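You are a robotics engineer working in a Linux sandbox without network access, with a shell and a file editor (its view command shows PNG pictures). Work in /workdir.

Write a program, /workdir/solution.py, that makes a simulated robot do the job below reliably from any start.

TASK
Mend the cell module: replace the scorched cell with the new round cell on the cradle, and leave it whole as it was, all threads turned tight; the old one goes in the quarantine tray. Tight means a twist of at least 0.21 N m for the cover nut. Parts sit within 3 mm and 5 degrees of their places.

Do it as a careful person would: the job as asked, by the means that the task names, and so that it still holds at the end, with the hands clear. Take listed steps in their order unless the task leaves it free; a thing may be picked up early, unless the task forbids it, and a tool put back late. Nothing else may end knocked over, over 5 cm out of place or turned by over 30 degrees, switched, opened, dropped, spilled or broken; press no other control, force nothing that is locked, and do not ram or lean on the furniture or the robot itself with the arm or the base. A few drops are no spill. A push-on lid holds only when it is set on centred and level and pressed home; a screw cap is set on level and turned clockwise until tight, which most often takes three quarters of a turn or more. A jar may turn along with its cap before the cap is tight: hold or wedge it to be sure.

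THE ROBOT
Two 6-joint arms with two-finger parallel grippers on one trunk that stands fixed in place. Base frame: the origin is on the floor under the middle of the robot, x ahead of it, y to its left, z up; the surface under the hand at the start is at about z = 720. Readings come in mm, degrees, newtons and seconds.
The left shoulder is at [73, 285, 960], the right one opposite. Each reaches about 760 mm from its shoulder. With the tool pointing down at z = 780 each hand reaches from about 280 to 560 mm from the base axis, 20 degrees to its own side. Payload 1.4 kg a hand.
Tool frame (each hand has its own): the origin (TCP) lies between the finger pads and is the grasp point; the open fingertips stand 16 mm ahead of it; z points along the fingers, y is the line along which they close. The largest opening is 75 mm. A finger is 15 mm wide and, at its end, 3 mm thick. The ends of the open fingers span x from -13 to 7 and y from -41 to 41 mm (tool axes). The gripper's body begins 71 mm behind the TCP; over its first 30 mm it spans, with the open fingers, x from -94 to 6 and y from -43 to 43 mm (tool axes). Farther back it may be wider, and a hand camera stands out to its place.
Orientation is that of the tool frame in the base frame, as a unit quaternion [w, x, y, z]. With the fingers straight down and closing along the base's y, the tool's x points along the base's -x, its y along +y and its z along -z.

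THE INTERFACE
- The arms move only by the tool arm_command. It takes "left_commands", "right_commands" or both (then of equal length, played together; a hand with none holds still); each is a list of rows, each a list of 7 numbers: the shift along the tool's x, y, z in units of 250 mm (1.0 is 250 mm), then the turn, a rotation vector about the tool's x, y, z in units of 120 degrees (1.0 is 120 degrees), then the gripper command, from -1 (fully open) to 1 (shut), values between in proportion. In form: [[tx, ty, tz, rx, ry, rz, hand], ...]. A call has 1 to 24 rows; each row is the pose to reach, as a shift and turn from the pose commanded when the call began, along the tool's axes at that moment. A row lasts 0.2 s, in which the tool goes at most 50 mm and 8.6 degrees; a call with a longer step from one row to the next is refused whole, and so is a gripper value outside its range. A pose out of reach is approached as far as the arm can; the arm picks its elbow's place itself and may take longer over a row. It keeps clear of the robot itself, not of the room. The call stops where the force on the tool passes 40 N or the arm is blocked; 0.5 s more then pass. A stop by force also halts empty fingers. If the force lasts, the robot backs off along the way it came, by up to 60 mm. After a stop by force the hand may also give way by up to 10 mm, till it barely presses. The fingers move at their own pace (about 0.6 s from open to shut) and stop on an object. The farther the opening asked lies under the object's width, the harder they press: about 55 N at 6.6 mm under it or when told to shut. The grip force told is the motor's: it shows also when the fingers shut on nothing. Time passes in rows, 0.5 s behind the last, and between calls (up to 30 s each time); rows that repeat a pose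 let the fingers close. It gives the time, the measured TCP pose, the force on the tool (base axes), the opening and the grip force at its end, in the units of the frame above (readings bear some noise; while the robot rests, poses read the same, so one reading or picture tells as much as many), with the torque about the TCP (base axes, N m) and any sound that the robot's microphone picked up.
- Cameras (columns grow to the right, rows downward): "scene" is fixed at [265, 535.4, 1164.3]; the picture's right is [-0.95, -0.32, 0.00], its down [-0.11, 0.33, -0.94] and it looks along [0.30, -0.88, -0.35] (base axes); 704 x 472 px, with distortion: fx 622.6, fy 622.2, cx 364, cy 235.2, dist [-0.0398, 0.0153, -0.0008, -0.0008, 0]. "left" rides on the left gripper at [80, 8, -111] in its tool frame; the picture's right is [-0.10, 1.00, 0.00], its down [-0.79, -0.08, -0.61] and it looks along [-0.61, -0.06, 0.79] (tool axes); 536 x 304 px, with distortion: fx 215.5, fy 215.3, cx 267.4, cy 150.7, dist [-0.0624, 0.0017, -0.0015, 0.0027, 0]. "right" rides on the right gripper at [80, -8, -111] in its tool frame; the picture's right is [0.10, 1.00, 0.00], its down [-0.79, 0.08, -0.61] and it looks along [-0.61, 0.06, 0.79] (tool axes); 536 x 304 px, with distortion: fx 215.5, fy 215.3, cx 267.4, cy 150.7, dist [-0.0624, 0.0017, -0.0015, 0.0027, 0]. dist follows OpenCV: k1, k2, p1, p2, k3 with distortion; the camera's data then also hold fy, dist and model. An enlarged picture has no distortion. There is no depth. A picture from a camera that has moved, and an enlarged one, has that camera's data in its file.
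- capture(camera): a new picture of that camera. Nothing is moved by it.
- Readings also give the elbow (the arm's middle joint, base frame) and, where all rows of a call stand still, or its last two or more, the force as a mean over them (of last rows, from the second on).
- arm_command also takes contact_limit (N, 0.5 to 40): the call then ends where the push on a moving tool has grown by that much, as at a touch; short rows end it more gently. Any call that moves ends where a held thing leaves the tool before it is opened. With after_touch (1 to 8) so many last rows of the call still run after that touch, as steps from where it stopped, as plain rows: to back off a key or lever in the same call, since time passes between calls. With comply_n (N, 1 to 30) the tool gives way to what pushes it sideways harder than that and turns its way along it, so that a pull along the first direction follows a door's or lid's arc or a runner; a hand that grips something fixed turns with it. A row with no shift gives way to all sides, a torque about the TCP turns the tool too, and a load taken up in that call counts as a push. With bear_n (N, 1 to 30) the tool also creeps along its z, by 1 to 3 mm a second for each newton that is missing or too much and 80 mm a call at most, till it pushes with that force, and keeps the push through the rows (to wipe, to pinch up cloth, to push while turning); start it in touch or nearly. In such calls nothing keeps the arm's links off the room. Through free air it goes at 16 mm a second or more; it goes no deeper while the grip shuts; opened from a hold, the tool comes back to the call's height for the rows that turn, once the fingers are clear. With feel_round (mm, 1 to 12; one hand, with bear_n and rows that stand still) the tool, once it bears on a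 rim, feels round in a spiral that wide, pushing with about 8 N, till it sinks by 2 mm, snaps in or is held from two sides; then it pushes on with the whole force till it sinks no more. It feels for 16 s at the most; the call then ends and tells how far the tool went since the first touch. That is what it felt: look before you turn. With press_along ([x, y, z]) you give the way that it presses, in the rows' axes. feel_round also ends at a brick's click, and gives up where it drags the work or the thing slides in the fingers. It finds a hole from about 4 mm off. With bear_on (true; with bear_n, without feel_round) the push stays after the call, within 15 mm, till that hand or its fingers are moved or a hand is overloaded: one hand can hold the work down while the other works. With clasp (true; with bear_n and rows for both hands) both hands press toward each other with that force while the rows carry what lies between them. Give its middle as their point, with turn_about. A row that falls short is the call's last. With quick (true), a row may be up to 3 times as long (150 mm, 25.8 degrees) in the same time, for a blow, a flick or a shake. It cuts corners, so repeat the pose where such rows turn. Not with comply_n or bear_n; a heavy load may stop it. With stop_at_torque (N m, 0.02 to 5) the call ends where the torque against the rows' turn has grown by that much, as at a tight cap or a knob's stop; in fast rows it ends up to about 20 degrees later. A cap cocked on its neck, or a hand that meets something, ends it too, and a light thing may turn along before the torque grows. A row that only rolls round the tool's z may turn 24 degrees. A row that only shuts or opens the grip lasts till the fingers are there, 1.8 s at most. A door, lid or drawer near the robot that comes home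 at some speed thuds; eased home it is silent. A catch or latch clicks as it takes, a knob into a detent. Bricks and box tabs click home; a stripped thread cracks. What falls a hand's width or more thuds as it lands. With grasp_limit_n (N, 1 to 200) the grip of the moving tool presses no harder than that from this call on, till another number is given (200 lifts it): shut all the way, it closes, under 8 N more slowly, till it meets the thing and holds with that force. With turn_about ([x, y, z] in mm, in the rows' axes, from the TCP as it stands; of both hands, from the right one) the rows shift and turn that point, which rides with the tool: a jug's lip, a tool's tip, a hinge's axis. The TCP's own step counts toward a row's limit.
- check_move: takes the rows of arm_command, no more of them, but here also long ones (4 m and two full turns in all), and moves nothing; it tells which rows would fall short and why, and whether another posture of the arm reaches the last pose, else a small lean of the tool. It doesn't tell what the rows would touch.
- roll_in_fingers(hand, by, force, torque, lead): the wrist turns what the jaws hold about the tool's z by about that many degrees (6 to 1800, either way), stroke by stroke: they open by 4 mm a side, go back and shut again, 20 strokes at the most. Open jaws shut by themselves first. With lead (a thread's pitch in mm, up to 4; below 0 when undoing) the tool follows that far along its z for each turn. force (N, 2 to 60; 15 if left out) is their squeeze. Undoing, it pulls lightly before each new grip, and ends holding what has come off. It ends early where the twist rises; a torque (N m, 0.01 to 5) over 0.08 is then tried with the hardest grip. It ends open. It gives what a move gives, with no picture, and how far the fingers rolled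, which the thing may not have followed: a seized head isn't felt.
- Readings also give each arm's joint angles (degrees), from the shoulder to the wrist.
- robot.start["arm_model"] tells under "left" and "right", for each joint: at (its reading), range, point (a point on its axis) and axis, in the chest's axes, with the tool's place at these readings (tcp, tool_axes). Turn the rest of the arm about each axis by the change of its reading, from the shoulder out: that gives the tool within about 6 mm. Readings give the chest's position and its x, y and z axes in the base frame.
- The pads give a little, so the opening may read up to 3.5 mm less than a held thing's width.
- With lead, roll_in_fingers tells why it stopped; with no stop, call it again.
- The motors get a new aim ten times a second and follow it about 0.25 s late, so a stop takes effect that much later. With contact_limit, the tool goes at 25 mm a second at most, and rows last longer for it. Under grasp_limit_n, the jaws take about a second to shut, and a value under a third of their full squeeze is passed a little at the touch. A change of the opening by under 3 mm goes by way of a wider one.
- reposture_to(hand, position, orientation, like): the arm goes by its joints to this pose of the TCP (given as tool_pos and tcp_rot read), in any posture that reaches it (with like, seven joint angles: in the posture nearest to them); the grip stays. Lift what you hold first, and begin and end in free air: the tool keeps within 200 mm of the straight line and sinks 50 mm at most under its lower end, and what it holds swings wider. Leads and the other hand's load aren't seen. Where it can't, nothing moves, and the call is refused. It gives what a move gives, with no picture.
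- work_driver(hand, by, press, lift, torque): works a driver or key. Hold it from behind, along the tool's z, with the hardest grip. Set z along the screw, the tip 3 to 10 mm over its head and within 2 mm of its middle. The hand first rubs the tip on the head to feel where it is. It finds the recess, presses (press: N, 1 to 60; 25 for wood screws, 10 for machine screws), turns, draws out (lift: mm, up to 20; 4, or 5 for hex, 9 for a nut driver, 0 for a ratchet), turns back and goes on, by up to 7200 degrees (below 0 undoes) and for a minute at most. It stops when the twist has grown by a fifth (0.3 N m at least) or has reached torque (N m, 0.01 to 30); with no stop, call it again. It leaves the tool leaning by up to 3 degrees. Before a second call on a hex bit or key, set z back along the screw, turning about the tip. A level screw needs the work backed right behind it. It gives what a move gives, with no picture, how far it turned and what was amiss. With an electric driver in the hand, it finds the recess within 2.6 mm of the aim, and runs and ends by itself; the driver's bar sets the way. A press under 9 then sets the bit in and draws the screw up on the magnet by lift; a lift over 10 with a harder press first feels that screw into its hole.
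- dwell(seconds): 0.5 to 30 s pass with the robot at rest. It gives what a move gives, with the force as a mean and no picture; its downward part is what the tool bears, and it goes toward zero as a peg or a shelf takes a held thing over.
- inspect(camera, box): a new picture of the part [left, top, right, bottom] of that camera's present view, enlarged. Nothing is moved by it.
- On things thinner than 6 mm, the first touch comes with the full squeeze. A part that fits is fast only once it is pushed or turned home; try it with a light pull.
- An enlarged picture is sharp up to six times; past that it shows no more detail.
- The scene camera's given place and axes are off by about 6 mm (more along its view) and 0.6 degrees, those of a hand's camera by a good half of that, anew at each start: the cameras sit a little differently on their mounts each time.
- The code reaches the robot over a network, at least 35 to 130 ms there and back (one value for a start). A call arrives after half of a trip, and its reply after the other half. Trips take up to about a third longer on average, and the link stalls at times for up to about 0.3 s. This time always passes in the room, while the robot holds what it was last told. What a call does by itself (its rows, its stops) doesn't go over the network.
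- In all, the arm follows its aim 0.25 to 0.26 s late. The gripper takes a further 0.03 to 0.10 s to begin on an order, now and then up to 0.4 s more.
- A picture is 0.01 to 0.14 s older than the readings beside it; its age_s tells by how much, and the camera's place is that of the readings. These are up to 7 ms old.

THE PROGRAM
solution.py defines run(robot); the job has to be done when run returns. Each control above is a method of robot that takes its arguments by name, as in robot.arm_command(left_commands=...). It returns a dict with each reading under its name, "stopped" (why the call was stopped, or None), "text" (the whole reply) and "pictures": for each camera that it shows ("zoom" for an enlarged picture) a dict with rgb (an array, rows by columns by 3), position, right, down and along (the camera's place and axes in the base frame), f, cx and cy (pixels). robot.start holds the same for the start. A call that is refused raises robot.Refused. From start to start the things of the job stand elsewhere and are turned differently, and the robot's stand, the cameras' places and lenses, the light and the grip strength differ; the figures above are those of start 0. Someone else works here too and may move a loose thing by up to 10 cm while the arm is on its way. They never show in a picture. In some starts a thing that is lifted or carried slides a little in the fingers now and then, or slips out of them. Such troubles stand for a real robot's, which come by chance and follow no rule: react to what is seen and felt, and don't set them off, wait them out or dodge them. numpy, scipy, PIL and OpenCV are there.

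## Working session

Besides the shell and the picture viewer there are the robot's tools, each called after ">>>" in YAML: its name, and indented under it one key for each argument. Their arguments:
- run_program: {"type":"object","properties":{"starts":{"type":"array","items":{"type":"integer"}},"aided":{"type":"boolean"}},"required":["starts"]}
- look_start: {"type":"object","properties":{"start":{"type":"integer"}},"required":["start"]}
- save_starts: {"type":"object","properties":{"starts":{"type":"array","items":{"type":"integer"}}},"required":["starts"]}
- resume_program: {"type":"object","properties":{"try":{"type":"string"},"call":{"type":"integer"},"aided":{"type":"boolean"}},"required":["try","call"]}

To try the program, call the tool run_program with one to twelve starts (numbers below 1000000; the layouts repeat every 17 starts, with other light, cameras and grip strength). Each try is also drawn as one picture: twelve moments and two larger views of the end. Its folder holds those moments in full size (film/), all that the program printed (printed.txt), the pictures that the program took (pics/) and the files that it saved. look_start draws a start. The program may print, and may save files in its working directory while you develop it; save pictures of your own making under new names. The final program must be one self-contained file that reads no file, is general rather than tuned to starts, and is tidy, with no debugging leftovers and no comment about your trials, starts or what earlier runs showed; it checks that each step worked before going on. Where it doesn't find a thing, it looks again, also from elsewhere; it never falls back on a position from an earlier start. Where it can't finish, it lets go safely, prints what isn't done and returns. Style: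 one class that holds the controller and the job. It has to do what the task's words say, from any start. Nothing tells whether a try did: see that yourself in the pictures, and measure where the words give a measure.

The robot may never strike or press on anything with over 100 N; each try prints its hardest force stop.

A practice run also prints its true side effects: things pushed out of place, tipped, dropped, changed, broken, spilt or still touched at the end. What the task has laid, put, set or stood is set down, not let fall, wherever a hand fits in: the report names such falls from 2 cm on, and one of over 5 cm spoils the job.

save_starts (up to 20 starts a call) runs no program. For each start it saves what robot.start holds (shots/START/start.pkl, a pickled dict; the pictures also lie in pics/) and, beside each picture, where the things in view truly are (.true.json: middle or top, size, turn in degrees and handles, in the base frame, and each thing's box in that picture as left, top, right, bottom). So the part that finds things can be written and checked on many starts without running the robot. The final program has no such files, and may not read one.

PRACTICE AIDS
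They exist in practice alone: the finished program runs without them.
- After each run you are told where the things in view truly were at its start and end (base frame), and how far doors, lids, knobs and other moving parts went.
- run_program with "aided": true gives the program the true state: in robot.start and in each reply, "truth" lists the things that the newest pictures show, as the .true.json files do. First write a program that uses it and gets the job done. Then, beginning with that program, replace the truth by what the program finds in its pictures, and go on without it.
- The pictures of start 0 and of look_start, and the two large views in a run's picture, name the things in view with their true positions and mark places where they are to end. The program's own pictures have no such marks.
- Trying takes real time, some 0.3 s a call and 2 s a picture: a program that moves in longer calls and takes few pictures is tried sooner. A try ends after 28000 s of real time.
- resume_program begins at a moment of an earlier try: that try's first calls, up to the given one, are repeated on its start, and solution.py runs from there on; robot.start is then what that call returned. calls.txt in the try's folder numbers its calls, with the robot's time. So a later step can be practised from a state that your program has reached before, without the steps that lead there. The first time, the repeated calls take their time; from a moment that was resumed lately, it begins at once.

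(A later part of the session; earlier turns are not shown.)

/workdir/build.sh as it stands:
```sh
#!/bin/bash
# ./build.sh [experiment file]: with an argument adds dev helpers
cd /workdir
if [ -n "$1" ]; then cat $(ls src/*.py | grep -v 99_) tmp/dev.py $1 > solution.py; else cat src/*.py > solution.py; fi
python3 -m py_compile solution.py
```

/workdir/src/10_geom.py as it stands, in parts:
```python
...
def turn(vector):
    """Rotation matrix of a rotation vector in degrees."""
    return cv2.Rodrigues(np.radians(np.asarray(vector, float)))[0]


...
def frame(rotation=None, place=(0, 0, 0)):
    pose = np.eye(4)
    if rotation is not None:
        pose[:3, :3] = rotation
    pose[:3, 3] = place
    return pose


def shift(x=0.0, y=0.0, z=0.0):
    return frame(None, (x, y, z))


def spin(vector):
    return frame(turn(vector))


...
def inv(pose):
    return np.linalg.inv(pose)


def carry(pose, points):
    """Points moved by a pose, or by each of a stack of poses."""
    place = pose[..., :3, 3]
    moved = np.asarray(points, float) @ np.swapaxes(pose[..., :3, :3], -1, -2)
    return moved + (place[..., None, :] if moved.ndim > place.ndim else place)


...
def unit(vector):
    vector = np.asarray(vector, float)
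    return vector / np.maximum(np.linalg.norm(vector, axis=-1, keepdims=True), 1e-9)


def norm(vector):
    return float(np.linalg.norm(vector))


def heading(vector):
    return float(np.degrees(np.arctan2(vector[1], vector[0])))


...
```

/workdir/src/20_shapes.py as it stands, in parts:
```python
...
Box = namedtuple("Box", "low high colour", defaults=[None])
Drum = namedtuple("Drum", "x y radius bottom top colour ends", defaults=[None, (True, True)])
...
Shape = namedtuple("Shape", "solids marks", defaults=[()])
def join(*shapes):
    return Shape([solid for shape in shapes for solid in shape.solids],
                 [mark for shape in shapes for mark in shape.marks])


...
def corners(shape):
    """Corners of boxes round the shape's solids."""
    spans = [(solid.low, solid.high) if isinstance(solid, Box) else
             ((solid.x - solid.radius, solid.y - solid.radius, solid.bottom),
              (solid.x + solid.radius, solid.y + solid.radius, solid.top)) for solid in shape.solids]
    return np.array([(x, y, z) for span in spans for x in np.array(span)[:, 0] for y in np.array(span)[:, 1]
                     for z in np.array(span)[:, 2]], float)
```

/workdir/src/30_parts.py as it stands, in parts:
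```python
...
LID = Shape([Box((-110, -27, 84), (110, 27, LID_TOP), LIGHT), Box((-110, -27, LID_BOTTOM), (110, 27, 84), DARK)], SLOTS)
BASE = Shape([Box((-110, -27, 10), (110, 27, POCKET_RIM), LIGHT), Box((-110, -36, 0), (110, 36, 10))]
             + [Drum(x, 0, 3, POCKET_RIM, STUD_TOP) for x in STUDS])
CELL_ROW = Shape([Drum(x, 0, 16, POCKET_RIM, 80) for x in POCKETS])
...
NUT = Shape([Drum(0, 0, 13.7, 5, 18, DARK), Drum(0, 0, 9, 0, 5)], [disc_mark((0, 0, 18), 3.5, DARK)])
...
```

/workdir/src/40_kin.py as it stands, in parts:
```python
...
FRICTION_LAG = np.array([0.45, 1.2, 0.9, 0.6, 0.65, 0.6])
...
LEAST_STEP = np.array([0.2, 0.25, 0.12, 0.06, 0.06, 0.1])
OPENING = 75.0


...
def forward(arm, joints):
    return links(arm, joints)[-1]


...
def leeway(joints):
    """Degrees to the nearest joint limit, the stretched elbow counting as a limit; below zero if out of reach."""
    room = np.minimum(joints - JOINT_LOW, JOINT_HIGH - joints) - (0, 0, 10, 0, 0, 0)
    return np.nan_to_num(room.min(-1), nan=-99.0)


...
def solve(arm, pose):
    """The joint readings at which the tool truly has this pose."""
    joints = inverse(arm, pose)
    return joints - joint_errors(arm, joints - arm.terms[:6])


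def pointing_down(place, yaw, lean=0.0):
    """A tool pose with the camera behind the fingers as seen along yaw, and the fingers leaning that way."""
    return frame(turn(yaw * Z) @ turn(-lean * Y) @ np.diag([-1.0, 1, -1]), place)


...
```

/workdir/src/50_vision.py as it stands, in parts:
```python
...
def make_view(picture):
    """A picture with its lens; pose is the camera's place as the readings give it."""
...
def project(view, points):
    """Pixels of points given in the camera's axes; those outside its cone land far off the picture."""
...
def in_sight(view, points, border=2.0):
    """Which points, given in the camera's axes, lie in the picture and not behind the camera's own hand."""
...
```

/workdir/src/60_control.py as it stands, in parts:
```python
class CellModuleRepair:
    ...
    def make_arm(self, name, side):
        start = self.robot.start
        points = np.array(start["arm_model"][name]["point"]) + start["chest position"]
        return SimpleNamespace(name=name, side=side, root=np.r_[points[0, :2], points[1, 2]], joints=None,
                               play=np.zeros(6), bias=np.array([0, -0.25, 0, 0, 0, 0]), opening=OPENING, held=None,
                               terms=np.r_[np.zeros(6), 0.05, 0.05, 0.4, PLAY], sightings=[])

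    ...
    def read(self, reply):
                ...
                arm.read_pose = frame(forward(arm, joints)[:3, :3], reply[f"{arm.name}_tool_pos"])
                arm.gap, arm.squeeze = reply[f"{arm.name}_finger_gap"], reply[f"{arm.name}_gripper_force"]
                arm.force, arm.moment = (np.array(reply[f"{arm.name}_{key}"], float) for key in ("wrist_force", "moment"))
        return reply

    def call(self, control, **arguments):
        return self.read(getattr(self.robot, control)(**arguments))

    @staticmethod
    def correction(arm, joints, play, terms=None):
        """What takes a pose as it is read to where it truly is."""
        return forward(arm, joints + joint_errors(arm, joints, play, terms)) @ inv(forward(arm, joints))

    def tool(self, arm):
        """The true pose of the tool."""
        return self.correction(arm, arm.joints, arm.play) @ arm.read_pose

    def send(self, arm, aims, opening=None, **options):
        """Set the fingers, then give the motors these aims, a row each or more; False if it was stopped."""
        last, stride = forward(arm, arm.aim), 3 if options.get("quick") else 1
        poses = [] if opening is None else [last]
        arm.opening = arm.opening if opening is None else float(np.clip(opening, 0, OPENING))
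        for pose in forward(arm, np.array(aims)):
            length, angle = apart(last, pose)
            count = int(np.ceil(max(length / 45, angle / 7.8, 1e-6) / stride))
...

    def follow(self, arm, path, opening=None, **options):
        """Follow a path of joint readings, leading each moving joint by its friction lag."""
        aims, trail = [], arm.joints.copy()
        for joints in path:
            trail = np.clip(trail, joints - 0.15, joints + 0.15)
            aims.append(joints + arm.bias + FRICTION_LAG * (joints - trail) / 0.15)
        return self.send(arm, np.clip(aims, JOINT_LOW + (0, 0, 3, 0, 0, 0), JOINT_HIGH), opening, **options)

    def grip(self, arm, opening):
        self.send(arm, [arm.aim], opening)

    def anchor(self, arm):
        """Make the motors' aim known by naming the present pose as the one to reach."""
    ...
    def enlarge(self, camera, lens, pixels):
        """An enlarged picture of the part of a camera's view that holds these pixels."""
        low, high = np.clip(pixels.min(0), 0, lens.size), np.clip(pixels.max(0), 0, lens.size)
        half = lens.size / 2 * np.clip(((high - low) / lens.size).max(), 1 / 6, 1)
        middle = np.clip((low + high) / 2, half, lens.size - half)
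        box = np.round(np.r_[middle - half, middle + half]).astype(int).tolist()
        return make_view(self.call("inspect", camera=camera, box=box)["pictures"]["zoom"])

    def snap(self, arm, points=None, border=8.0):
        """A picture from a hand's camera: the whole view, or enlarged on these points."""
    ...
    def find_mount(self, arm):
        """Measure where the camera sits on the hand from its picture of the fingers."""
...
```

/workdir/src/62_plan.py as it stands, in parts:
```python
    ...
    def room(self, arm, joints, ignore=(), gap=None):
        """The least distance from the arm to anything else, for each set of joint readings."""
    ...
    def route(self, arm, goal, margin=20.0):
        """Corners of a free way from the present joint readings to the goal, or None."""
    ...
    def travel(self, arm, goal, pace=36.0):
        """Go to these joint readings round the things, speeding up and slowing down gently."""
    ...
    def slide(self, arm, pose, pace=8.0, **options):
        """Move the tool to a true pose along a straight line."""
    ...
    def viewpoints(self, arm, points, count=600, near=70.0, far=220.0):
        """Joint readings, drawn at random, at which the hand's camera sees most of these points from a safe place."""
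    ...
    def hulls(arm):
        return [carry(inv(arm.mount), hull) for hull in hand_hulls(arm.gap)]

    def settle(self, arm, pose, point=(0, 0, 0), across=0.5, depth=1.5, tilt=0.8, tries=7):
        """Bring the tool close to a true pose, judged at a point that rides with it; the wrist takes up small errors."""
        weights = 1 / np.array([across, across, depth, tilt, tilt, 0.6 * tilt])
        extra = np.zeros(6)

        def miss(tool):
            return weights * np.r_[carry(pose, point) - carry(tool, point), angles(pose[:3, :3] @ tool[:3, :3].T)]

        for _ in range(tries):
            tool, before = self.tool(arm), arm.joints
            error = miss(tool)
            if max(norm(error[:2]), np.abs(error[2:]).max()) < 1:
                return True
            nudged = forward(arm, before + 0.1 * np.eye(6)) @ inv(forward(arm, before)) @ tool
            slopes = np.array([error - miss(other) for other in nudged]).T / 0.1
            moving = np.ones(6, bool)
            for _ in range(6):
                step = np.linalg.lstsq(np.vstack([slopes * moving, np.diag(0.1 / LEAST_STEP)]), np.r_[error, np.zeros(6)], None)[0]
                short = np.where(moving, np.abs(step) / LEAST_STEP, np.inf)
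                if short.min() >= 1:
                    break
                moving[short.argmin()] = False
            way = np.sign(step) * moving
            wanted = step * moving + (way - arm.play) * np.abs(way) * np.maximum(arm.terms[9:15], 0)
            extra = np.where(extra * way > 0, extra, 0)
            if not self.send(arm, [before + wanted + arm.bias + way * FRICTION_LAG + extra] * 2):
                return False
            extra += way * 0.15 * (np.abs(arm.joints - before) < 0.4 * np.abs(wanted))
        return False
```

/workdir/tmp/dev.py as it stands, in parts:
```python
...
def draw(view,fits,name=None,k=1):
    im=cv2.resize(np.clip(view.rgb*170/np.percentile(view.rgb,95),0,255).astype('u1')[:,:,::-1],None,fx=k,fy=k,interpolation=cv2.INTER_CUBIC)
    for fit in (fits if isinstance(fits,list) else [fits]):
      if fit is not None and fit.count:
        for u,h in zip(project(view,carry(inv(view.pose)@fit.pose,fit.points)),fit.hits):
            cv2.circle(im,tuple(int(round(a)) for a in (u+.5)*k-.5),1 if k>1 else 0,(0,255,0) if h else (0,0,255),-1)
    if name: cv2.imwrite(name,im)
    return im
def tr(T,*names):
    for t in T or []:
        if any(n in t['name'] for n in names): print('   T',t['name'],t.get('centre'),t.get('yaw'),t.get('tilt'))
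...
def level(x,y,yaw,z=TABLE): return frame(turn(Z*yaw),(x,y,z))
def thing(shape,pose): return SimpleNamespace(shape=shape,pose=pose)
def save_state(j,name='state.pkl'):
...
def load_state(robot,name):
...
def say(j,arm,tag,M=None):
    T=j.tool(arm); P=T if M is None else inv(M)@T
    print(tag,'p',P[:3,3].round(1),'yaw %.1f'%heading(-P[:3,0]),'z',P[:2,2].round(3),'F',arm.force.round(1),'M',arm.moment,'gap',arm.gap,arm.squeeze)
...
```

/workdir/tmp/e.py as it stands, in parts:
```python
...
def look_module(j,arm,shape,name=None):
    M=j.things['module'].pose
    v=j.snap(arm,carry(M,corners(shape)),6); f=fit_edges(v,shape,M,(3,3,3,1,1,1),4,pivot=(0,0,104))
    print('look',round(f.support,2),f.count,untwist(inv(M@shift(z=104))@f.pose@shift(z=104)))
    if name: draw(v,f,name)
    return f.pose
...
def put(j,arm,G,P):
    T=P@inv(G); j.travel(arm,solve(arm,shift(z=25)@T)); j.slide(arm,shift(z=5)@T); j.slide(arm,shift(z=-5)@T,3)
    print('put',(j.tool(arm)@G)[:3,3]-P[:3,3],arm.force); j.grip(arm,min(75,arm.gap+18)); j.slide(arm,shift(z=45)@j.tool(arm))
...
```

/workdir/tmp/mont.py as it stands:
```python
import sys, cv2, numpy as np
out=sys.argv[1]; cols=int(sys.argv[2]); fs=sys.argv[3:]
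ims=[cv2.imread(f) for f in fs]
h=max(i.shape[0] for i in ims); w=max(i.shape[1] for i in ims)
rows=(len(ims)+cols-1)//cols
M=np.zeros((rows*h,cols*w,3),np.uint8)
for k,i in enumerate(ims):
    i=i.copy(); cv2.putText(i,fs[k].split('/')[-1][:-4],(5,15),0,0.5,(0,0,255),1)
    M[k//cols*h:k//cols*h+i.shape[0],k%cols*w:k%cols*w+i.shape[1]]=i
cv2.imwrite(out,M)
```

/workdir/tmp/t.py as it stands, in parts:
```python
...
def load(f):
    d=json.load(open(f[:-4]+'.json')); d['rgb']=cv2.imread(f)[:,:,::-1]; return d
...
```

>>> resume_program:
  try: "012_start2"
  call: 19

```text
start 2: the program ran to its end; ended at 267 s after 76 calls; force stops 0; side effects: none; picture: runs/016_start2/film.png
truly, at the start (base frame, mm): module base middle [518.0, -346.0, 776.0], turned -101.0 degrees; round cell middle [529.0, -291.0, 765.0], turned -101.0 degrees; round cell middle [515.0, -365.0, 765.0], turned -101.0 degrees; round cell middle [508.0, -401.0, 765.0], turned -101.0 degrees; round cell middle [675.0, -348.0, 741.0], turned 23.0 degrees; cell comb middle [518.0, -346.0, 798.0], turned -101.0 degrees; module cover middle [518.0, -346.0, 814.0], turned -101.0 degrees; cover nut middle [536.0, -254.0, 833.0], turned -101.0 degrees; cover nut middle [501.0, -439.0, 833.0], turned -101.0 degrees; scorched cell middle [522.0, -328.0, 765.0], turned -101.0 degrees; bin top [458.0, -9.0, 724.0], turned 20.0 degrees; quarantine tray middle [458.0, -9.0, 737.0], turned 20.0 degrees
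truly, at the end (base frame, mm): module base middle [516.0, -346.0, 776.0], turned -101.0 degrees; round cell middle [526.0, -291.0, 765.0], turned -101.0 degrees; round cell middle [512.0, -365.0, 765.0], turned -101.0 degrees; round cell middle [505.0, -401.0, 765.0], turned -101.0 degrees; round cell middle [675.0, -348.0, 741.0], turned 23.0 degrees; cell comb middle [516.0, -346.0, 798.0], turned -101.0 degrees; module cover middle [516.0, -346.0, 814.0], turned -101.0 degrees; cover nut middle [443.0, -150.0, 729.0], turned -45.0 degrees; cover nut middle [401.0, -483.0, 729.0], turned -32.0 degrees; scorched cell middle [519.0, -328.0, 765.0], turned -101.0 degrees; bin top [458.0, -9.0, 724.0], turned 20.0 degrees; quarantine tray middle [458.0, -9.0, 737.0], turned 20.0 degrees; leaflet middle [768.0, -34.0, 853.0], turned -106.0 degrees
range 8 -122.82248546758672 92.17751453241328
look 0.95 375 [ 0.18 -1.02  0.4  -0.12 -0.1  -0.03]
0 0.6 [-2.5  3.5 -3.3] [-0.8 -3.2 -2.2] 27.2 29.8 [ 9.9 -3.7 -0.2]
1 1.2 [-2.1  3.6 -3. ] [-0.9 -3.2 -1.9] 27.2 31.2 [10.5 -3.6  0.2]
2 1.8 [-0.9  4.1 -2.8] [-1.2 -3.9 -3.2] 27.4 30.4 [ 9.1 -4.3  0.4]
3 2.4 [-1.7  4.3 -3.4] [-1.  -3.6 -3.2] 27.2 30.8 [11.1 -3.8  0. ]
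4 3.0 [-3.   3.8 -1.8] [-1.4 -3.2 -2. ] 26.9 29.5 [10.  -2.4 -0.3]
5 3.6 [-1.6  3.2 -1.9] [-1.1 -2.8 -2.8] 26.9 30.4 [10.8 -2.4 -0.2]
6 4.2 [-2.2  3.6 -1.6] [-1.3 -2.8 -2.8] 26.6 29.5 [10.1 -4.4  1.3]
7 4.8 [-1.4  3.7 -2.6] [-2.3 -4.3 -3.7] 26.2 30.0 [ 9.8 -3.1  0.2]
8 5.4 [-1.4  4.2 -2.4] [-2.1 -4.6 -2.9] 26.1 29.5 [11.8 -4.  -0.6] up 0.4 -8.1
9 6.0 [-2.   4.4 -1.7] [-2.4 -4.4 -2.5] 26.1 30.0 [ 8.9 -4.  -0.1] up 0.6 -7.5
10 6.6 [-1.5  4.1 -2.3] [-3.8 -0.9 -1.6] 26.2 29.6 [10.1 -2.9 -0.6] up 2.5 -4.5 up 8.6 -3.2
free 107.28330421447754 136.2
in hand 0.11363636363636363 [ 0.68 -0.    0.14 -0.11 -0.02  0.  ]
put [-1.42  2.59 -2.62] [-6.1  4.   2.3]
range 8 -99.99174847616221 115.00825152383779
look 0.98 297 [ 0.45 -2.93 -0.47 -0.17  0.01 -0.91]
0 0.6 [-3.9  3.  -2.7] [-0.3 -2.  -2.4] 26.1 30.4 [10.9  0.1  0.5]
1 1.2 [-3.1  3.9 -2.1] [ 0.1 -2.9 -2.2] 26.2 29.8 [12.1  0.1  0. ]
2 1.8 [-2.9  2.6 -2.5] [-0.1 -2.2 -3.4] 26.4 29.5 [11.6  1.7 -0.2]
3 2.4 [-3.2  3.3 -3.2] [-0.  -2.5 -2.7] 26.4 29.5 [11.9  1.4  0.1]
4 3.0 [-2.6  2.9 -2.4] [ 0.2 -2.1 -2.7] 26.6 29.5 [10.2  0.7  0.4]
5 3.6 [-3.5  2.7 -2.7] [-0.  -2.3 -3.5] 26.7 30.0 [12.6  0.  -0.2]
6 4.2 [-3.5  3.5 -2.4] [-0.  -2.5 -3.3] 26.9 30.8 [10.7  0.8 -0.2]
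7 4.8 [-4.1  2.8 -2.5] [-0.  -2.4 -3.3] 26.9 30.0 [12.6  0.6 -0.6]
8 5.4 [-3.5  2.5 -3. ] [-0.1 -2.6 -3.9] 27.0 29.4 [10.6  0.2  0.8] up 0.4 -6.2
9 6.0 [-3.3  2.6 -2.5] [-0.3 -2.1 -3.1] 27.0 30.1 [11.3  0.7  0. ] up 0.3 -5.2
10 6.6 [-3.3  2.8 -2.8] [-3.3 -0.1 -4.4] 27.0 30.4 [10.9  2.8  0.6] up 4.7 -4.1 up 8.3 -4.0
free 120.53223943710327 251.9
in hand 0.627906976744186 [-0.17 -0.57  0.75 -0.92 -0.67  0.  ]
put [-1.69 -0.87 -2.82] [-1.5 -0.8  3.4]
```

```bash
cd /workdir && tail -1 runs/016_start2/calls.txt; cp runs/016_start2/s4.pkl tmp/; python3 tmp/mont.py tmp/m.png 2 runs/016_start2/held*.png
```

```text
95 266.9 s arm_command
```

View /workdir/tmp/m.png

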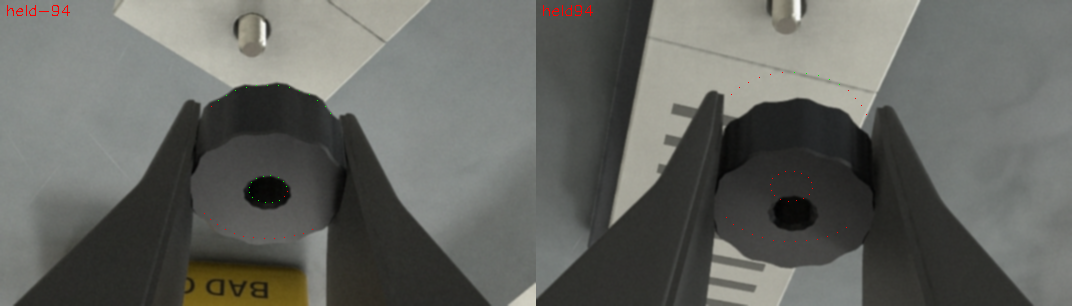

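```bash
cd /workdir && sed -n '/^def nut_grip/,/^def run/p' tmp/e.py | head -n -1 > tmp/exp1.py && cat > tmp/r.py <<'E'
def run(robot):
    j=load_state(robot,'/workdir/tmp/s4.pkl'); arm=j.arms[1]; M=j.things['module'].pose; shape=j.things['module'].shape
    yaw=heading(M[:3,0])
    for y in (yaw,yaw+180):
        print([round(float(leeway(solve(arm,pointing_down(carry(M,(0,0,z)),y,0))))) for z in (90,135,160)])
    def G(M,z=0): return pointing_down(carry(M,(0,0,82+z)),heading(M[:3,0]),0)@shift(2.5,0,-8)
    j.grip(arm,75); j.travel(arm,solve(arm,G(M,50))); M=look_module(j,arm,shape,'a.png')
    j.slide(arm,G(M,30)); print(j.settle(arm,G(M,30),across=1,tries=3)); j.slide(arm,G(M)); print(j.settle(arm,G(M),across=1,tries=3)); say(j,arm,'at',M)
    j.grip(arm,0); say(j,arm,'shut',M)
    for z in (6,12,20,30,40,50,65):
        j.slide(arm,G(M,z),4); say(j,arm,'up%d'%z,M)
    draw(j.snap(arm),None,'b.png')
    r=robot.capture(camera='scene'); tr(r['truth'],'comb','cover','link','base','cell')
    lens=make_view(r['pictures']['scene']); v=j.enlarge('scene',lens,project(lens,carry(inv(lens.pose)@M,[(x,0,z) for x in(-130,130) for z in (0,190)]))); draw(v,None,'c.png')
    j.things['module'].pose=M; j.G=inv(G(M))@M
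    save_state(j,'s5.pkl')
E
cat tmp/exp1.py tmp/r.py > tmp/e.py; ./build.sh tmp/e.py
```

```text
(no output)
```

>>> resume_program:
  try: "016_start2"
  call: 95
  aided: true

```text
start 2: the program ran to its end; ended at 298 s after 22 calls; force stops 0; side effects: rw comb is still touched; rw cover is still touched; picture: runs/017_start2/film.png
truly, at the start (base frame, mm): module base middle [518.0, -346.0, 776.0], turned -101.0 degrees; round cell middle [529.0, -291.0, 765.0], turned -101.0 degrees; round cell middle [515.0, -365.0, 765.0], turned -101.0 degrees; round cell middle [508.0, -401.0, 765.0], turned -101.0 degrees; round cell middle [675.0, -348.0, 741.0], turned 23.0 degrees; cell comb middle [518.0, -346.0, 798.0], turned -101.0 degrees; module cover middle [518.0, -346.0, 814.0], turned -101.0 degrees; cover nut middle [536.0, -254.0, 833.0], turned -101.0 degrees; cover nut middle [501.0, -439.0, 833.0], turned -101.0 degrees; scorched cell middle [522.0, -328.0, 765.0], turned -101.0 degrees; bin top [458.0, -9.0, 724.0], turned 20.0 degrees; quarantine tray middle [458.0, -9.0, 737.0], turned 20.0 degrees
truly, at the end (base frame, mm): module base middle [516.0, -346.0, 776.0], turned -101.0 degrees; round cell middle [526.0, -291.0, 765.0], turned -101.0 degrees; round cell middle [512.0, -365.0, 765.0], turned -101.0 degrees; round cell middle [505.0, -401.0, 765.0], turned -101.0 degrees; round cell middle [675.0, -348.0, 741.0], turned 23.0 degrees; cell comb middle [510.0, -346.0, 847.0], turned -101.0 degrees; module cover middle [510.0, -346.0, 863.0], turned -101.0 degrees; cover nut middle [444.0, -150.0, 729.0], turned -49.0 degrees; cover nut middle [401.0, -483.0, 729.0], turned -32.0 degrees; scorched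 cell middle [519.0, -328.0, 765.0], turned -101.0 degrees; bin top [458.0, -9.0, 724.0], turned 20.0 degrees; cradle middle [675.0, -348.0, 726.0], turned -67.0 degrees; quarantine tray middle [458.0, -9.0, 737.0], turned 20.0 degrees; leaflet middle [768.0, -34.0, 853.0], turned -106.0 degrees
[26, 22, 17]
[28, 20, 15]
look 1.0 237 [ 0.44 -4.26  0.17 -0.34 -0.07 -0.54]
True
False
at p [-3.9  1.5 89.9] yaw 0.2 z [-0.    0.01] F [-6.   0.1 -1.6] M [ 0.02 -0.04 -0.01] gap 75.0 0.0
shut p [-4.2  1.4 90.1] yaw 0.2 z [-0.    0.01] F [-3.3  0.5  0.3] M [ 0.05 -0.09  0.01] gap 53.9 51.3
up6 p [-3.7 -0.1 91. ] yaw 0.2 z [-0.    0.01] F [-2.3  1.4 -4.1] M [-0.06 -0.07 -0.03] gap 53.9 50.8
up12 p [-3.5 -0.1 94.5] yaw 0.2 z [-0. -0.] F [-2.7  2.5 -5.9] M [ 0.03 -0.09  0.02] gap 53.9 50.3
up20 p [-3.6 -0.7 95.6] yaw 0.2 z [-0. -0.] F [ 0.5 -0.2 -7.7] M [ 0.08 -0.08  0.09] gap 53.9 50.7
up30 p [ -3.4  -0.7 104.7] yaw 0.3 z [-0.   -0.01] F [ 0.3  1.  -7.8] M [ 0.09 -0.07  0.04] gap 53.9 50.8
up40 p [ -3.4  -0.7 115.2] yaw 0.3 z [-0.   -0.01] F [ 1.3 -0.3 -7.8] M [ 0.06 -0.07  0.12] gap 53.9 50.7
up50 p [ -3.3  -0.6 126.1] yaw 0.3 z [-0.   -0.01] F [ 5.  -0.3 -5.3] M [ 0.05 -0.03  0.  ] gap 53.9 51.0
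up65 p [ -3.2  -5.  139.4] yaw 0.3 z [-0.   -0.03] F [ 0.5  0.2 -7.8] M [ 0.07 -0.07  0.05] gap 53.9 50.9
   T module base [516.0, -346.0, 776.0] -101.0 0
   T round cell [526.0, -291.0, 765.0] -101.0 0
   T round cell [512.0, -365.0, 765.0] -101.0 0
   T round cell [505.0, -401.0, 765.0] -101.0 180
   T round cell [675.0, -348.0, 741.0] 23.0 90
   T cell comb [510.0, -346.0, 847.0] -101.0 2
   T module cover [510.0, -346.0, 863.0] -101.0 3
   T cover nut [444.0, -150.0, 729.0] -49.0 0
   T cover nut [401.0, -483.0, 729.0] -32.0 0
   T scorched cell [519.0, -328.0, 765.0] -101.0 180
```

```bash
cd /workdir && tail -1 runs/017_start2/calls.txt; cp runs/017_start2/s5.pkl tmp/; python3 tmp/mont.py tmp/m.png 2 runs/017_start2/a.png runs/017_start2/b.png runs/017_start2/c.png
```

```text
117 298.4 s inspect
```

View /workdir/tmp/m.png

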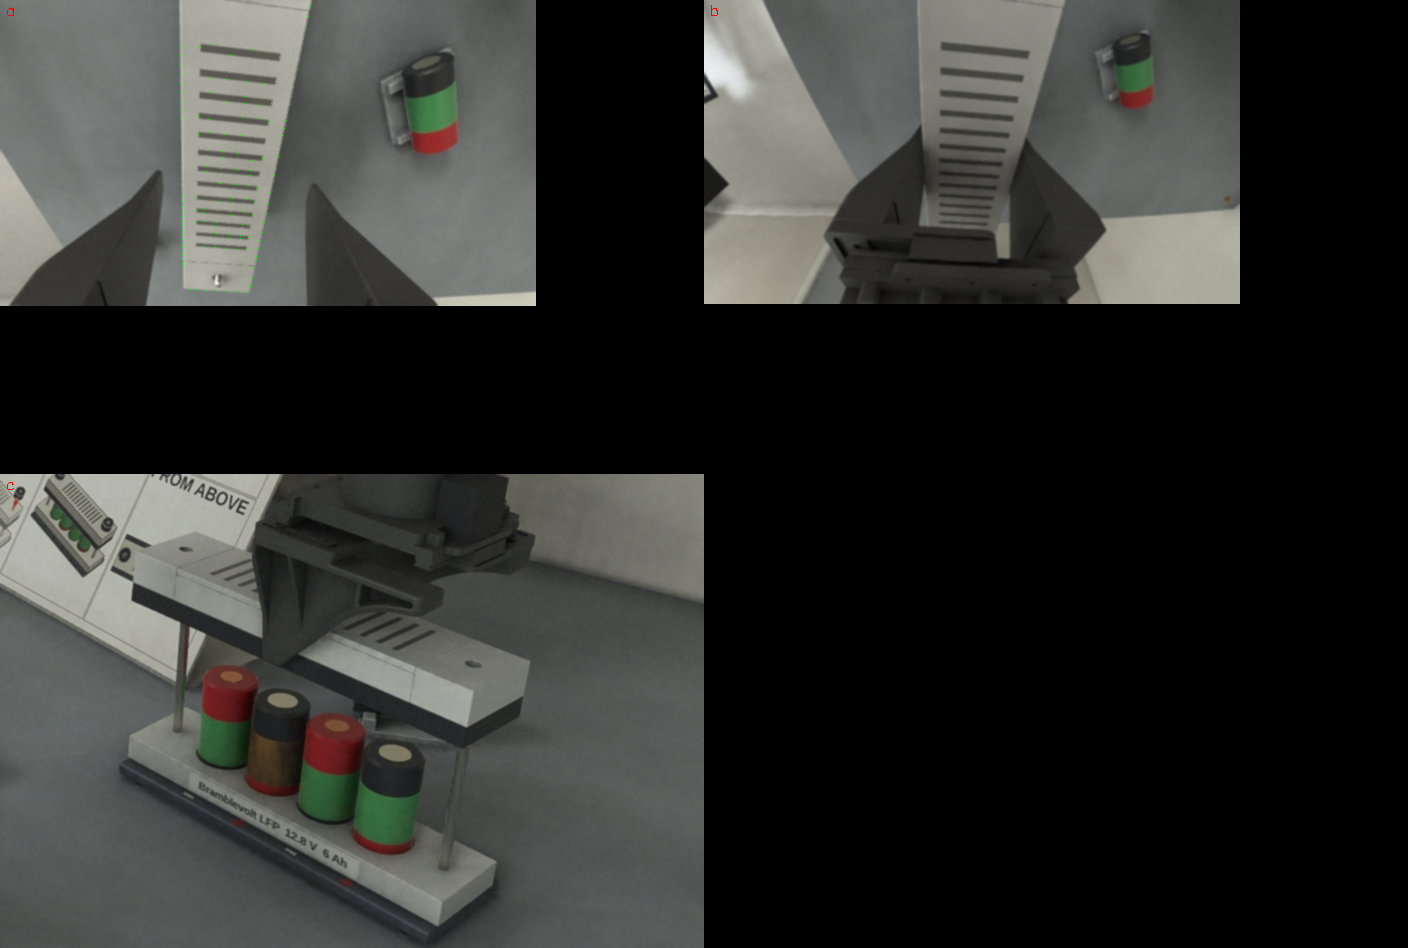

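```bash
cd /workdir
python3 - <<'E'
s=open('src/60_control.py').read()
s=s.replace("aims.append(joints + arm.bias + FRICTION_LAG","aims.append(joints + self.bias(arm, joints) + FRICTION_LAG")
s=s.replace('''    def follow(self''','''    @staticmethod
    def bias(arm, joints):
        """How far the aims must lie from the joints to bear the arm and what it holds."""
        if not arm.held:
            return WEIGHT_LAG
        heights = forward(arm, joints + np.vstack([np.zeros(6), 0.1 * np.eye(6)]))[:, 2, 3]
        return WEIGHT_LAG + np.degrees(arm.held.weight * (heights[1:] - heights[0]) / np.radians(100) / STIFFNESS)

    def follow(self''')
s=s.replace(" bias=np.array([0, -0.25, 0, 0, 0, 0]),","")
open('src/60_control.py','w').write(s)
s=open('src/62_plan.py').read()
s=s.replace("before + wanted + arm.bias +","before + wanted + self.bias(arm, before) +")
open('src/62_plan.py','w').write(s)
s=open('src/40_kin.py').read()
s=s.replace("OPENING = 75.0\n","WEIGHT_LAG = np.array([0, -0.25, 0, 0, 0, 0])\nSTIFFNESS = np.array([75, 75, 75, 10, 10, 10.0])\nOPENING = 75.0\n")
open('src/40_kin.py','w').write(s)
E
cat > tmp/r.py <<'E'
def run(robot):
    j=load_state(robot,'/workdir/tmp/s5.pkl'); L,arm=j.arms; M=j.things['module'].pose
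    j.things['module'].shape=join(BASE,CELL_ROW)
    arm.held=SimpleNamespace(grasp=j.G,weight=3.6,balls=np.array([(x,y,88,17.) for x in np.linspace(-96,96,9) for y in (-12,12)]))
    P=level(450,-180,-80,900); j.travel(arm,solve(arm,P@inv(j.G)),25); P=j.tool(arm)@j.G; print(P[:3,3])
    j.anchor(L); j.find_mount(L)
    pts=carry(P,[(x,y,72) for x in np.linspace(-110,110,9) for y in (-27,27)]); mid=pts.mean(0); d=j.random.uniform
    j.things['lid']=thing(LID,P)
    poses=np.array([pointing_down(mid,d(-90,-10),d(70,120))@spin(Z*d(-30,30))@shift(d(20,140),d(-70,70),-d(60,200)) for _ in range(4000)])
    q=solve(L,poses); good=(leeway(q)>6)&(j.room(L,q)>25); lens=SimpleNamespace(**{**vars(L.lens),'hulls':j.hulls(L)}); cam=poses[good]@L.mount
    seen=in_sight(lens,carry(inv(cam),pts),12).mean(-1); st=unit(cam[:,:3,3]-mid)[:,2]+(seen<.9)*2
    print(good.sum(),st.min()); j.travel(L,q[good][st.argmin()])
    v=j.snap(L,pts,20); draw(v,None,'a.png'); 
    for k,x in enumerate((-94,-56,94)): draw(j.snap(L,carry(P,[(x,0,72)]),30),None,f'b{k}.png')
    pts=carry(M,[(x,y,z) for x in np.linspace(-110,110,5) for y in (-27,27) for z in (26,80)])
    C=j.viewpoints(L,pts,3000,150,450); print(len(C))
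    if len(C):
        j.travel(L,C[np.argmin(np.linalg.norm(forward(L,C)[:,:3,3]-pts.mean(0),axis=1))]); draw(j.snap(L,pts,10),None,'c.png')
E
cat tmp/exp1.py tmp/r.py > tmp/e.py; ./build.sh tmp/e.py
```

```text
(no output)
```

>>> resume_program:
  try: "017_start2"
  call: 117

```text
start 2: the program crashed; ended at 303 s after 3 calls; force stops 0; side effects: rw comb is still touched; rw cover is still touched; picture: runs/018_start2/film.png
truly, at the start (base frame, mm): module base middle [518.0, -346.0, 776.0], turned -101.0 degrees; round cell middle [529.0, -291.0, 765.0], turned -101.0 degrees; round cell middle [515.0, -365.0, 765.0], turned -101.0 degrees; round cell middle [508.0, -401.0, 765.0], turned -101.0 degrees; round cell middle [675.0, -348.0, 741.0], turned 23.0 degrees; cell comb middle [518.0, -346.0, 798.0], turned -101.0 degrees; module cover middle [518.0, -346.0, 814.0], turned -101.0 degrees; cover nut middle [536.0, -254.0, 833.0], turned -101.0 degrees; cover nut middle [501.0, -439.0, 833.0], turned -101.0 degrees; scorched cell middle [522.0, -328.0, 765.0], turned -101.0 degrees; bin top [458.0, -9.0, 724.0], turned 20.0 degrees; quarantine tray middle [458.0, -9.0, 737.0], turned 20.0 degrees
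truly, at the end (base frame, mm): module base middle [516.0, -346.0, 776.0], turned -101.0 degrees; round cell middle [526.0, -291.0, 765.0], turned -101.0 degrees; round cell middle [512.0, -365.0, 765.0], turned -101.0 degrees; round cell middle [505.0, -401.0, 765.0], turned -101.0 degrees; round cell middle [675.0, -348.0, 741.0], turned 23.0 degrees; cell comb middle [448.0, -180.0, 973.0], turned -80.0 degrees; module cover middle [448.0, -180.0, 989.0], turned -80.0 degrees; cover nut middle [444.0, -150.0, 729.0], turned -49.0 degrees; cover nut middle [401.0, -483.0, 729.0], turned -32.0 degrees; scorched cell middle [519.0, -328.0, 765.0], turned -101.0 degrees; bin top [458.0, -9.0, 724.0], turned 20.0 degrees; quarantine tray middle [458.0, -9.0, 737.0], turned 20.0 degrees; cradle middle [675.0, -348.0, 726.0], turned -67.0 degrees; leaflet middle [768.0, -34.0, 853.0], turned -106.0 degrees
[ 449.98 -181.14  898.62]
462 -0.5698805462505571
Traceback (most recent call last):
  File "solution.py", line 967, in run
    print(good.sum(),st.min()); j.travel(L,q[good][st.argmin()])
                                ~~~~~~~~^^^^^^^^^^^^^^^^^^^^^^^^
  File "solution.py", line 778, in travel
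    raise Trouble(f"no free way for the {arm.name} arm")
RuntimeError: no free way for the left arm
```

```bash
cd /workdir && python3 - <<'E'
s=open('tmp/r.py').read()
s=s.replace("    P=level(450,-180","    j.anchor(L); j.find_mount(L); j.travel(L,solve(L,pointing_down((330,300,950),0,40)))\n    P=level(450,-180").replace("    j.anchor(L); j.find_mount(L)\n    pts","    pts")
s=s.replace("j.travel(L,q[good][st.argmin()])","j.travel(L,next(c for c in q[good][np.argsort(st)] if j.route(L,c) is not None))").replace("(j.room(L,q)>25)","(j.room(L,q)>35)")
s=s.replace("j.travel(L,C[np.argmin(np.linalg.norm(forward(L,C)[:,:3,3]-pts.mean(0),axis=1))]);","j.travel(L,solve(L,pointing_down((330,300,950),0,40)));")
s=s[:s.index("    pts=carry(M,")]
open('tmp/r.py','w').write(s)
E
cat tmp/exp1.py tmp/r.py > tmp/e.py; ./build.sh tmp/e.py
```

```text
(no output)
```

>>> resume_program:
  try: "017_start2"
  call: 117

```text
start 2: the program ran to its end; ended at 313 s after 9 calls; force stops 0; side effects: rw comb is still touched; rw cover is still touched; picture: runs/019_start2/film.png
truly, at the start (base frame, mm): module base middle [518.0, -346.0, 776.0], turned -101.0 degrees; round cell middle [529.0, -291.0, 765.0], turned -101.0 degrees; round cell middle [515.0, -365.0, 765.0], turned -101.0 degrees; round cell middle [508.0, -401.0, 765.0], turned -101.0 degrees; round cell middle [675.0, -348.0, 741.0], turned 23.0 degrees; cell comb middle [518.0, -346.0, 798.0], turned -101.0 degrees; module cover middle [518.0, -346.0, 814.0], turned -101.0 degrees; cover nut middle [536.0, -254.0, 833.0], turned -101.0 degrees; cover nut middle [501.0, -439.0, 833.0], turned -101.0 degrees; scorched cell middle [522.0, -328.0, 765.0], turned -101.0 degrees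; bin top [458.0, -9.0, 724.0], turned 20.0 degrees; quarantine tray middle [458.0, -9.0, 737.0], turned 20.0 degrees
truly, at the end (base frame, mm): module base middle [516.0, -346.0, 776.0], turned -101.0 degrees; round cell middle [526.0, -291.0, 765.0], turned -101.0 degrees; round cell middle [512.0, -365.0, 765.0], turned -101.0 degrees; round cell middle [505.0, -401.0, 765.0], turned -101.0 degrees; round cell middle [675.0, -348.0, 741.0], turned 23.0 degrees; cell comb middle [447.0, -178.0, 976.0], turned -80.0 degrees; contact bridge middle [454.0, -215.0, 987.0], turned -80.0 degrees; module cover middle [447.0, -178.0, 992.0], turned -80.0 degrees; cover nut middle [444.0, -150.0, 729.0], turned -49.0 degrees; cover nut middle [401.0, -483.0, 729.0], turned -32.0 degrees; scorched cell middle [519.0, -328.0, 765.0], turned -101.0 degrees; bin top [458.0, -9.0, 724.0], turned 20.0 degrees; quarantine tray middle [458.0, -9.0, 737.0], turned 20.0 degrees; leaflet middle [768.0, -34.0, 853.0], turned -106.0 degrees; cradle middle [675.0, -348.0, 726.0], turned -67.0 degrees
[ 449.3  -180.08  897.23]
275 -0.5698838735591684
```

```bash
cd /workdir && python3 tmp/mont.py tmp/m.png 2 runs/019_start2/a.png runs/019_start2/b?.png
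```

```text
(no output)
```

View /workdir/tmp/m.png

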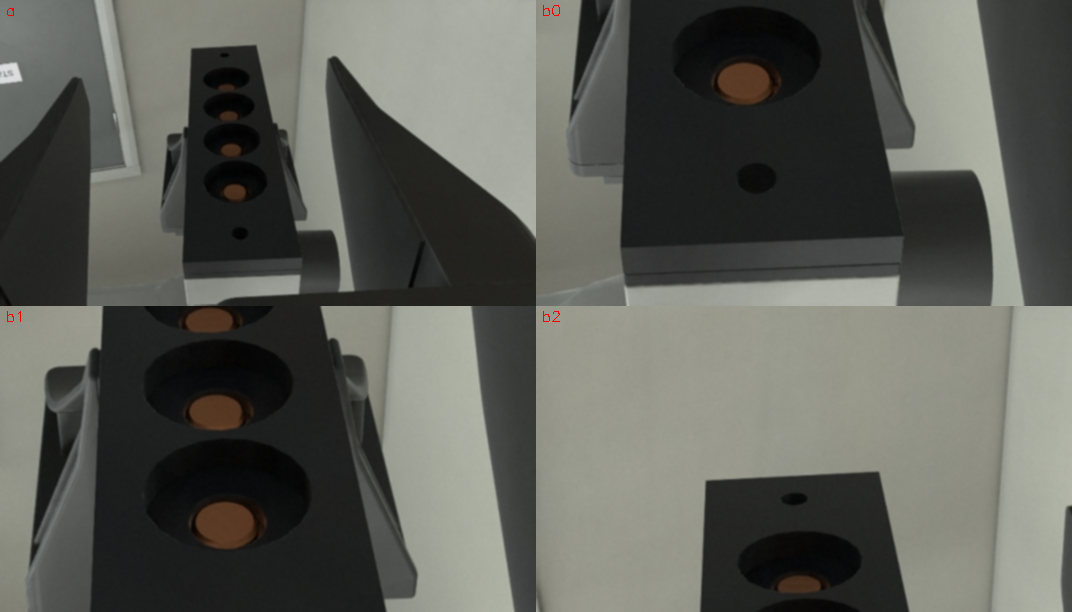

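```bash
cd /workdir
cat >> tmp/dev.py <<'E'
VIEWS=[]
def keep(v,tag,**k):
    d=dict(vars(v)); d['rgb']=np.round(v.rgb).astype('u1'); VIEWS.append((tag,d,k)); pickle.dump(VIEWS,open('views.pkl','wb')); return v
E
cat > tmp/r.py <<'E'
def tour(j,arm,pts,tag,n,near=70,far=220,wide=True):
    C=j.viewpoints(arm,pts,1200,near,far); k=0
    for q in C:
        if k>=n: break
        if j.route(arm,q) is None: continue
        j.travel(arm,q); k+=1
        keep(j.snap(arm,pts,12),tag,M=j.things['module'].pose)
        if wide: keep(j.snap(arm),tag+'_wide')
def run(robot):
    j=load_state(robot,'/workdir/tmp/s5.pkl'); L,arm=j.arms; M=j.things['module'].pose
    j.things['module'].shape=join(BASE,CELL_ROW)
    j.anchor(L); j.find_mount(L); j.travel(L,solve(L,pointing_down((300,300,980),0,20)))
    arm.held=SimpleNamespace(grasp=j.G,weight=3.6,balls=np.array([(x,y,88,17.) for x in np.linspace(-96,96,9) for y in (-12,12)]))
    keep(j.snap(arm),'lid_held',P=j.tool(arm)@j.G)
    P=level(385,-290,-95,720-72); put(j,arm,j.G,P); arm.held=None; j.things['lid']=thing(LID,P)
    keep(j.snap(arm),'lid_table',P=P)
    tour(j,arm,carry(M,[(x,y,z) for x in np.linspace(-110,110,5) for y in (-27,27) for z in (26,80)]),'open',3)
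    save_state(j,'s6.pkl'); print('s6',robot.dwell(seconds=.5)['time_s'])
    def G(M,z=0): return pointing_down(carry(M,(-18.75,0,68+z)),heading(M[:3,0])+25,0)@shift(2.5,0,-8)
    j.grip(arm,50); j.travel(arm,solve(arm,G(M,50)))
    v=keep(j.snap(arm),'over_old',M=M); 
    j.slide(arm,G(M,25)); j.slide(arm,G(M)); say(j,arm,'at',M); j.grip(arm,0); say(j,arm,'shut',M)
    C=M@shift(-18.75,0,45)@spin(X*180); g=inv(j.tool(arm))@C; T=j.tool(arm)
    for z in (6,12,20,40,85):
        j.slide(arm,shift(z=z)@T,4); say(j,arm,'up%d'%z,M)
    arm.held=SimpleNamespace(grasp=g,weight=1.4,balls=np.array([(0,0,z,19.) for z in (-22,0,22)]))
    keep(j.snap(arm,carry(j.tool(arm)@g,[(0,0,-35),(0,0,35)]),25),'old_held',P=j.tool(arm)@g)
    j.things['tray']=thing(Shape([Box((-65,-50,0),(65,50,35))]),level(461,-12,20))
    R=turn(Z*110)@C[:3,:3]; P=frame(R,(461,-12,724+35)); T=P@inv(g)
    j.travel(arm,solve(arm,shift(z=55)@T)); keep(j.snap(arm),'over_tray'); j.slide(arm,shift(z=5)@T); j.slide(arm,shift(z=-5)@T,3); print('put',(j.tool(arm)@g)[:3,3]-P[:3,3],arm.force)
    j.grip(arm,60); j.slide(arm,shift(z=45)@j.tool(arm)); arm.held=None; j.things['old']=thing(Shape([Drum(0,0,16,-35,35)]),P)
    tour(j,arm,carry(j.things['tray'].pose,corners(j.things['tray'].shape)),'tray',2)
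    tour(j,arm,carry(M,[(x,y,z) for x in np.linspace(-110,110,5) for y in (-27,27) for z in (26,80)]),'empty',2)
    tour(j,arm,carry(M,[(-18.75+x,y,26) for x in (-16,16) for y in (-16,16)]),'pocket',1,wide=False)
    tour(j,arm,carry(level(679,-352,-67),[(x,y,z) for x in (-36,36) for y in (-27,27) for z in (0,37)]),'new',3)
    tour(j,arm,carry(level(404,-487,0),corners(NUT)),'nut',2,40,150)
    save_state(j,'s7.pkl')
E
cat tmp/exp1.py tmp/r.py > tmp/e.py; ./build.sh tmp/e.py
```

```text
(no output)
```

>>> resume_program:
  try: "017_start2"
  call: 117

```text
start 2: the program crashed; ended at 346 s after 32 calls; force stops 0; side effects: rw bad is still touched; picture: runs/020_start2/film.png
truly, at the start (base frame, mm): module base middle [518.0, -346.0, 776.0], turned -101.0 degrees; round cell middle [529.0, -291.0, 765.0], turned -101.0 degrees; round cell middle [515.0, -365.0, 765.0], turned -101.0 degrees; round cell middle [508.0, -401.0, 765.0], turned -101.0 degrees; round cell middle [675.0, -348.0, 741.0], turned 23.0 degrees; cell comb middle [518.0, -346.0, 798.0], turned -101.0 degrees; module cover middle [518.0, -346.0, 814.0], turned -101.0 degrees; cover nut middle [536.0, -254.0, 833.0], turned -101.0 degrees; cover nut middle [501.0, -439.0, 833.0], turned -101.0 degrees; scorched cell middle [522.0, -328.0, 765.0], turned -101.0 degrees; bin top [458.0, -9.0, 724.0], turned 20.0 degrees; quarantine tray middle [458.0, -9.0, 737.0], turned 20.0 degrees
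truly, at the end (base frame, mm): module base middle [516.0, -346.0, 776.0], turned -101.0 degrees; round cell middle [526.0, -291.0, 765.0], turned -101.0 degrees; round cell middle [513.0, -364.0, 765.0], turned -105.0 degrees; round cell middle [505.0, -401.0, 765.0], turned -101.0 degrees; round cell middle [675.0, -348.0, 741.0], turned 23.0 degrees; cell comb middle [383.0, -289.0, 726.0], turned -95.0 degrees; module cover middle [388.0, -289.0, 742.0], turned -95.0 degrees; cover nut middle [444.0, -150.0, 729.0], turned -49.0 degrees; cover nut middle [401.0, -483.0, 729.0], turned -32.0 degrees; scorched cell middle [517.0, -328.0, 842.0], turned -100.0 degrees; bin top [458.0, -9.0, 724.0], turned 20.0 degrees; cradle middle [675.0, -348.0, 726.0], turned -67.0 degrees; quarantine tray middle [458.0, -9.0, 737.0], turned 20.0 degrees; leaflet middle [768.0, -34.0, 853.0], turned -106.0 degrees
, signature=signature)
Traceback (most recent call last):
  File "solution.py", line 988, in run
    j.travel(arm,solve(arm,shift(z=55)@T)); keep(j.snap(arm),'over_tray'); j.slide(arm,shift(z=5)@T); j.slide(arm,shift(z=-5)@T,3); print('put',(j.tool(arm)@g)[:3,3]-P[:3,3],arm.force)
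    ~~~~~~~~^^^^^^^^^^^^^^^^^^^^^^^^^^^^^^
  File "solution.py", line 776, in travel
    corners = self.route(arm, goal)
  File "solution.py", line 772, in route
    return next((way for way in ways if free(way)), None)
  File "solution.py", line 772, in <genexpr>
    return next((way for way in ways if free(way)), None)
                                        ~~~~^^^^^
  File "solution.py", line 762, in free
    path = self.stepped(arm, corners, 10.0)
  File "solution.py", line 747, in stepped
    count = int(self.travel_length(arm, first, second) / pace) + 1
                ~~~~~~~~~~~~~~~~~~^^^^^^^^^^^^^^^^^^^^
  File "solution.py", line 754, in travel_length
    return sum(max(length, 5.5 * angle) for length, angle in map(apart, poses, poses[1:]))
  File "solution.py", line 754, in <genexpr>
    return sum(max(length, 5.5 * angle) for length, angle in map(apart, poses, poses[1:]))
                                                             ~~~^^^^^^^^^^^^^^^^^^^^^^^^^
  File "solution.py", line 70, in apart
    six = untwist(inv(first) @ second)
  File "solution.py", line 48, in untwist
    return np.r_[pose[:3, 3], angles(pose[:3, :3])]
                              ~~~~~~^^^^^^^^^^^^^^
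  File "solution.py", line 23, in angles
    return np.degrees(Rotation.from_matrix(rotation).as_rotvec())
                      ~~~~~~~~~~~~~~~~~~~~^^^^^^^^^^
  File "scipy/spatial/transform/_rotation.pyx", line 1159, in scipy.spatial.transform._rotation.Rotation.from_matrix
numpy.linalg.LinAlgError: SVD did not converge
```

```bash
cd /workdir && head -12 runs/020_start2/printed.txt; tail -34 runs/020_start2/calls.txt | tr '\n' ';'; cat > tmp/vw.py <<'E'
import sys,pickle,cv2,numpy as np
V=pickle.load(open(sys.argv[1],'rb')); cols=int(sys.argv[2]); sel=sys.argv[3:]
ims=[]
for k,(tag,d,_) in enumerate(V):
    if sel and tag not in sel and str(k) not in sel: continue
    im=cv2.resize(np.ascontiguousarray(d['rgb'][:,:,::-1]),(536,304)); cv2.putText(im,f'{k} {tag}',(3,14),0,.5,(0,0,255)); ims.append(im)
while len(ims)%cols: ims.append(ims[0]*0)
cv2.imwrite('/workdir/tmp/m.png',np.vstack([np.hstack(ims[i:i+cols]) for i in range(0,len(ims),cols)]))
E
python3 tmp/vw.py runs/020_start2/views.pkl 2 0 1 2 4 8 9
```

```text
put [ 0.84 -0.15  0.28] [-6.7  0.7  3.4]
s6 326.2
at p [-19.2  -2.   77.2] yaw 24.9 z [-0.  0.] F [ 1.  -0.9  2.1] M [0.13 0.06 0.08] gap 49.9 0.0
shut p [-19.3  -2.   76.8] yaw 24.9 z [-0.  0.] F [ 7.  -1.   5.3] M [-0.11  0.16  0.04] gap 31.8 51.0
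up6 p [-18.8  -2.6  77.5] yaw 24.9 z [-0. -0.] F [ 1.   0.4 -4.3] M [ 0.03 -0.06  0.  ] gap 31.8 50.6
up12 p [-19.1  -2.7  80. ] yaw 24.9 z [-0.   -0.01] F [-0.7 -0.5 -5.6] M [ 0.06 -0.06  0.  ] gap 31.8 50.9
up20 p [-18.8  -2.7  88.3] yaw 24.8 z [-0.   -0.01] F [-0.3  1.2 -5. ] M [ 0.01 -0.08 -0.01] gap 31.8 50.9
up40 p [-18.8  -4.8 108.1] yaw 24.9 z [-0.   -0.02] F [-0.6  0.8 -5.6] M [ 0.05 -0.01 -0.05] gap 31.8 51.3
up85 p [-18.8  -2.8 153.8] yaw 24.8 z [-0.   -0.01] F [ 0.   1.2 -4.5] M [ 0.02 -0.05 -0.01] gap 31.8 51.0
numpy/linalg/_linalg.py:2431: RuntimeWarning: invalid value encountered in det
  r = _umath_linalg.det(a, signature=signature)
Traceback (most recent call last):
116 298.2 s capture;117 298.4 s inspect;118 299.3 s reposture_to;119 299.4 s inspect;120 303.4 s arm_command;121 303.5 s capture;122 306.8 s arm_command;123 308.1 s arm_command;124 309.5 s arm_command;125 310.8 s arm_command;126 312.6 s arm_command;127 312.7 s capture;128 317.6 s arm_command;129 317.7 s inspect;130 317.9 s capture;131 320.8 s arm_command;132 320.9 s inspect;133 321.1 s capture;134 324.8 s arm_command;135 324.9 s inspect;136 325.0 s capture;137 326.2 s dwell;138 327.4 s arm_command;139 331.9 s arm_command;140 332.1 s capture;141 333.5 s arm_command;142 334.9 s arm_command;143 336.2 s arm_command;144 337.3 s arm_command;145 338.5 s arm_command;146 340.2 s arm_command;147 342.4 s arm_command;148 345.9 s arm_command;149 346.0 s inspect;
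```

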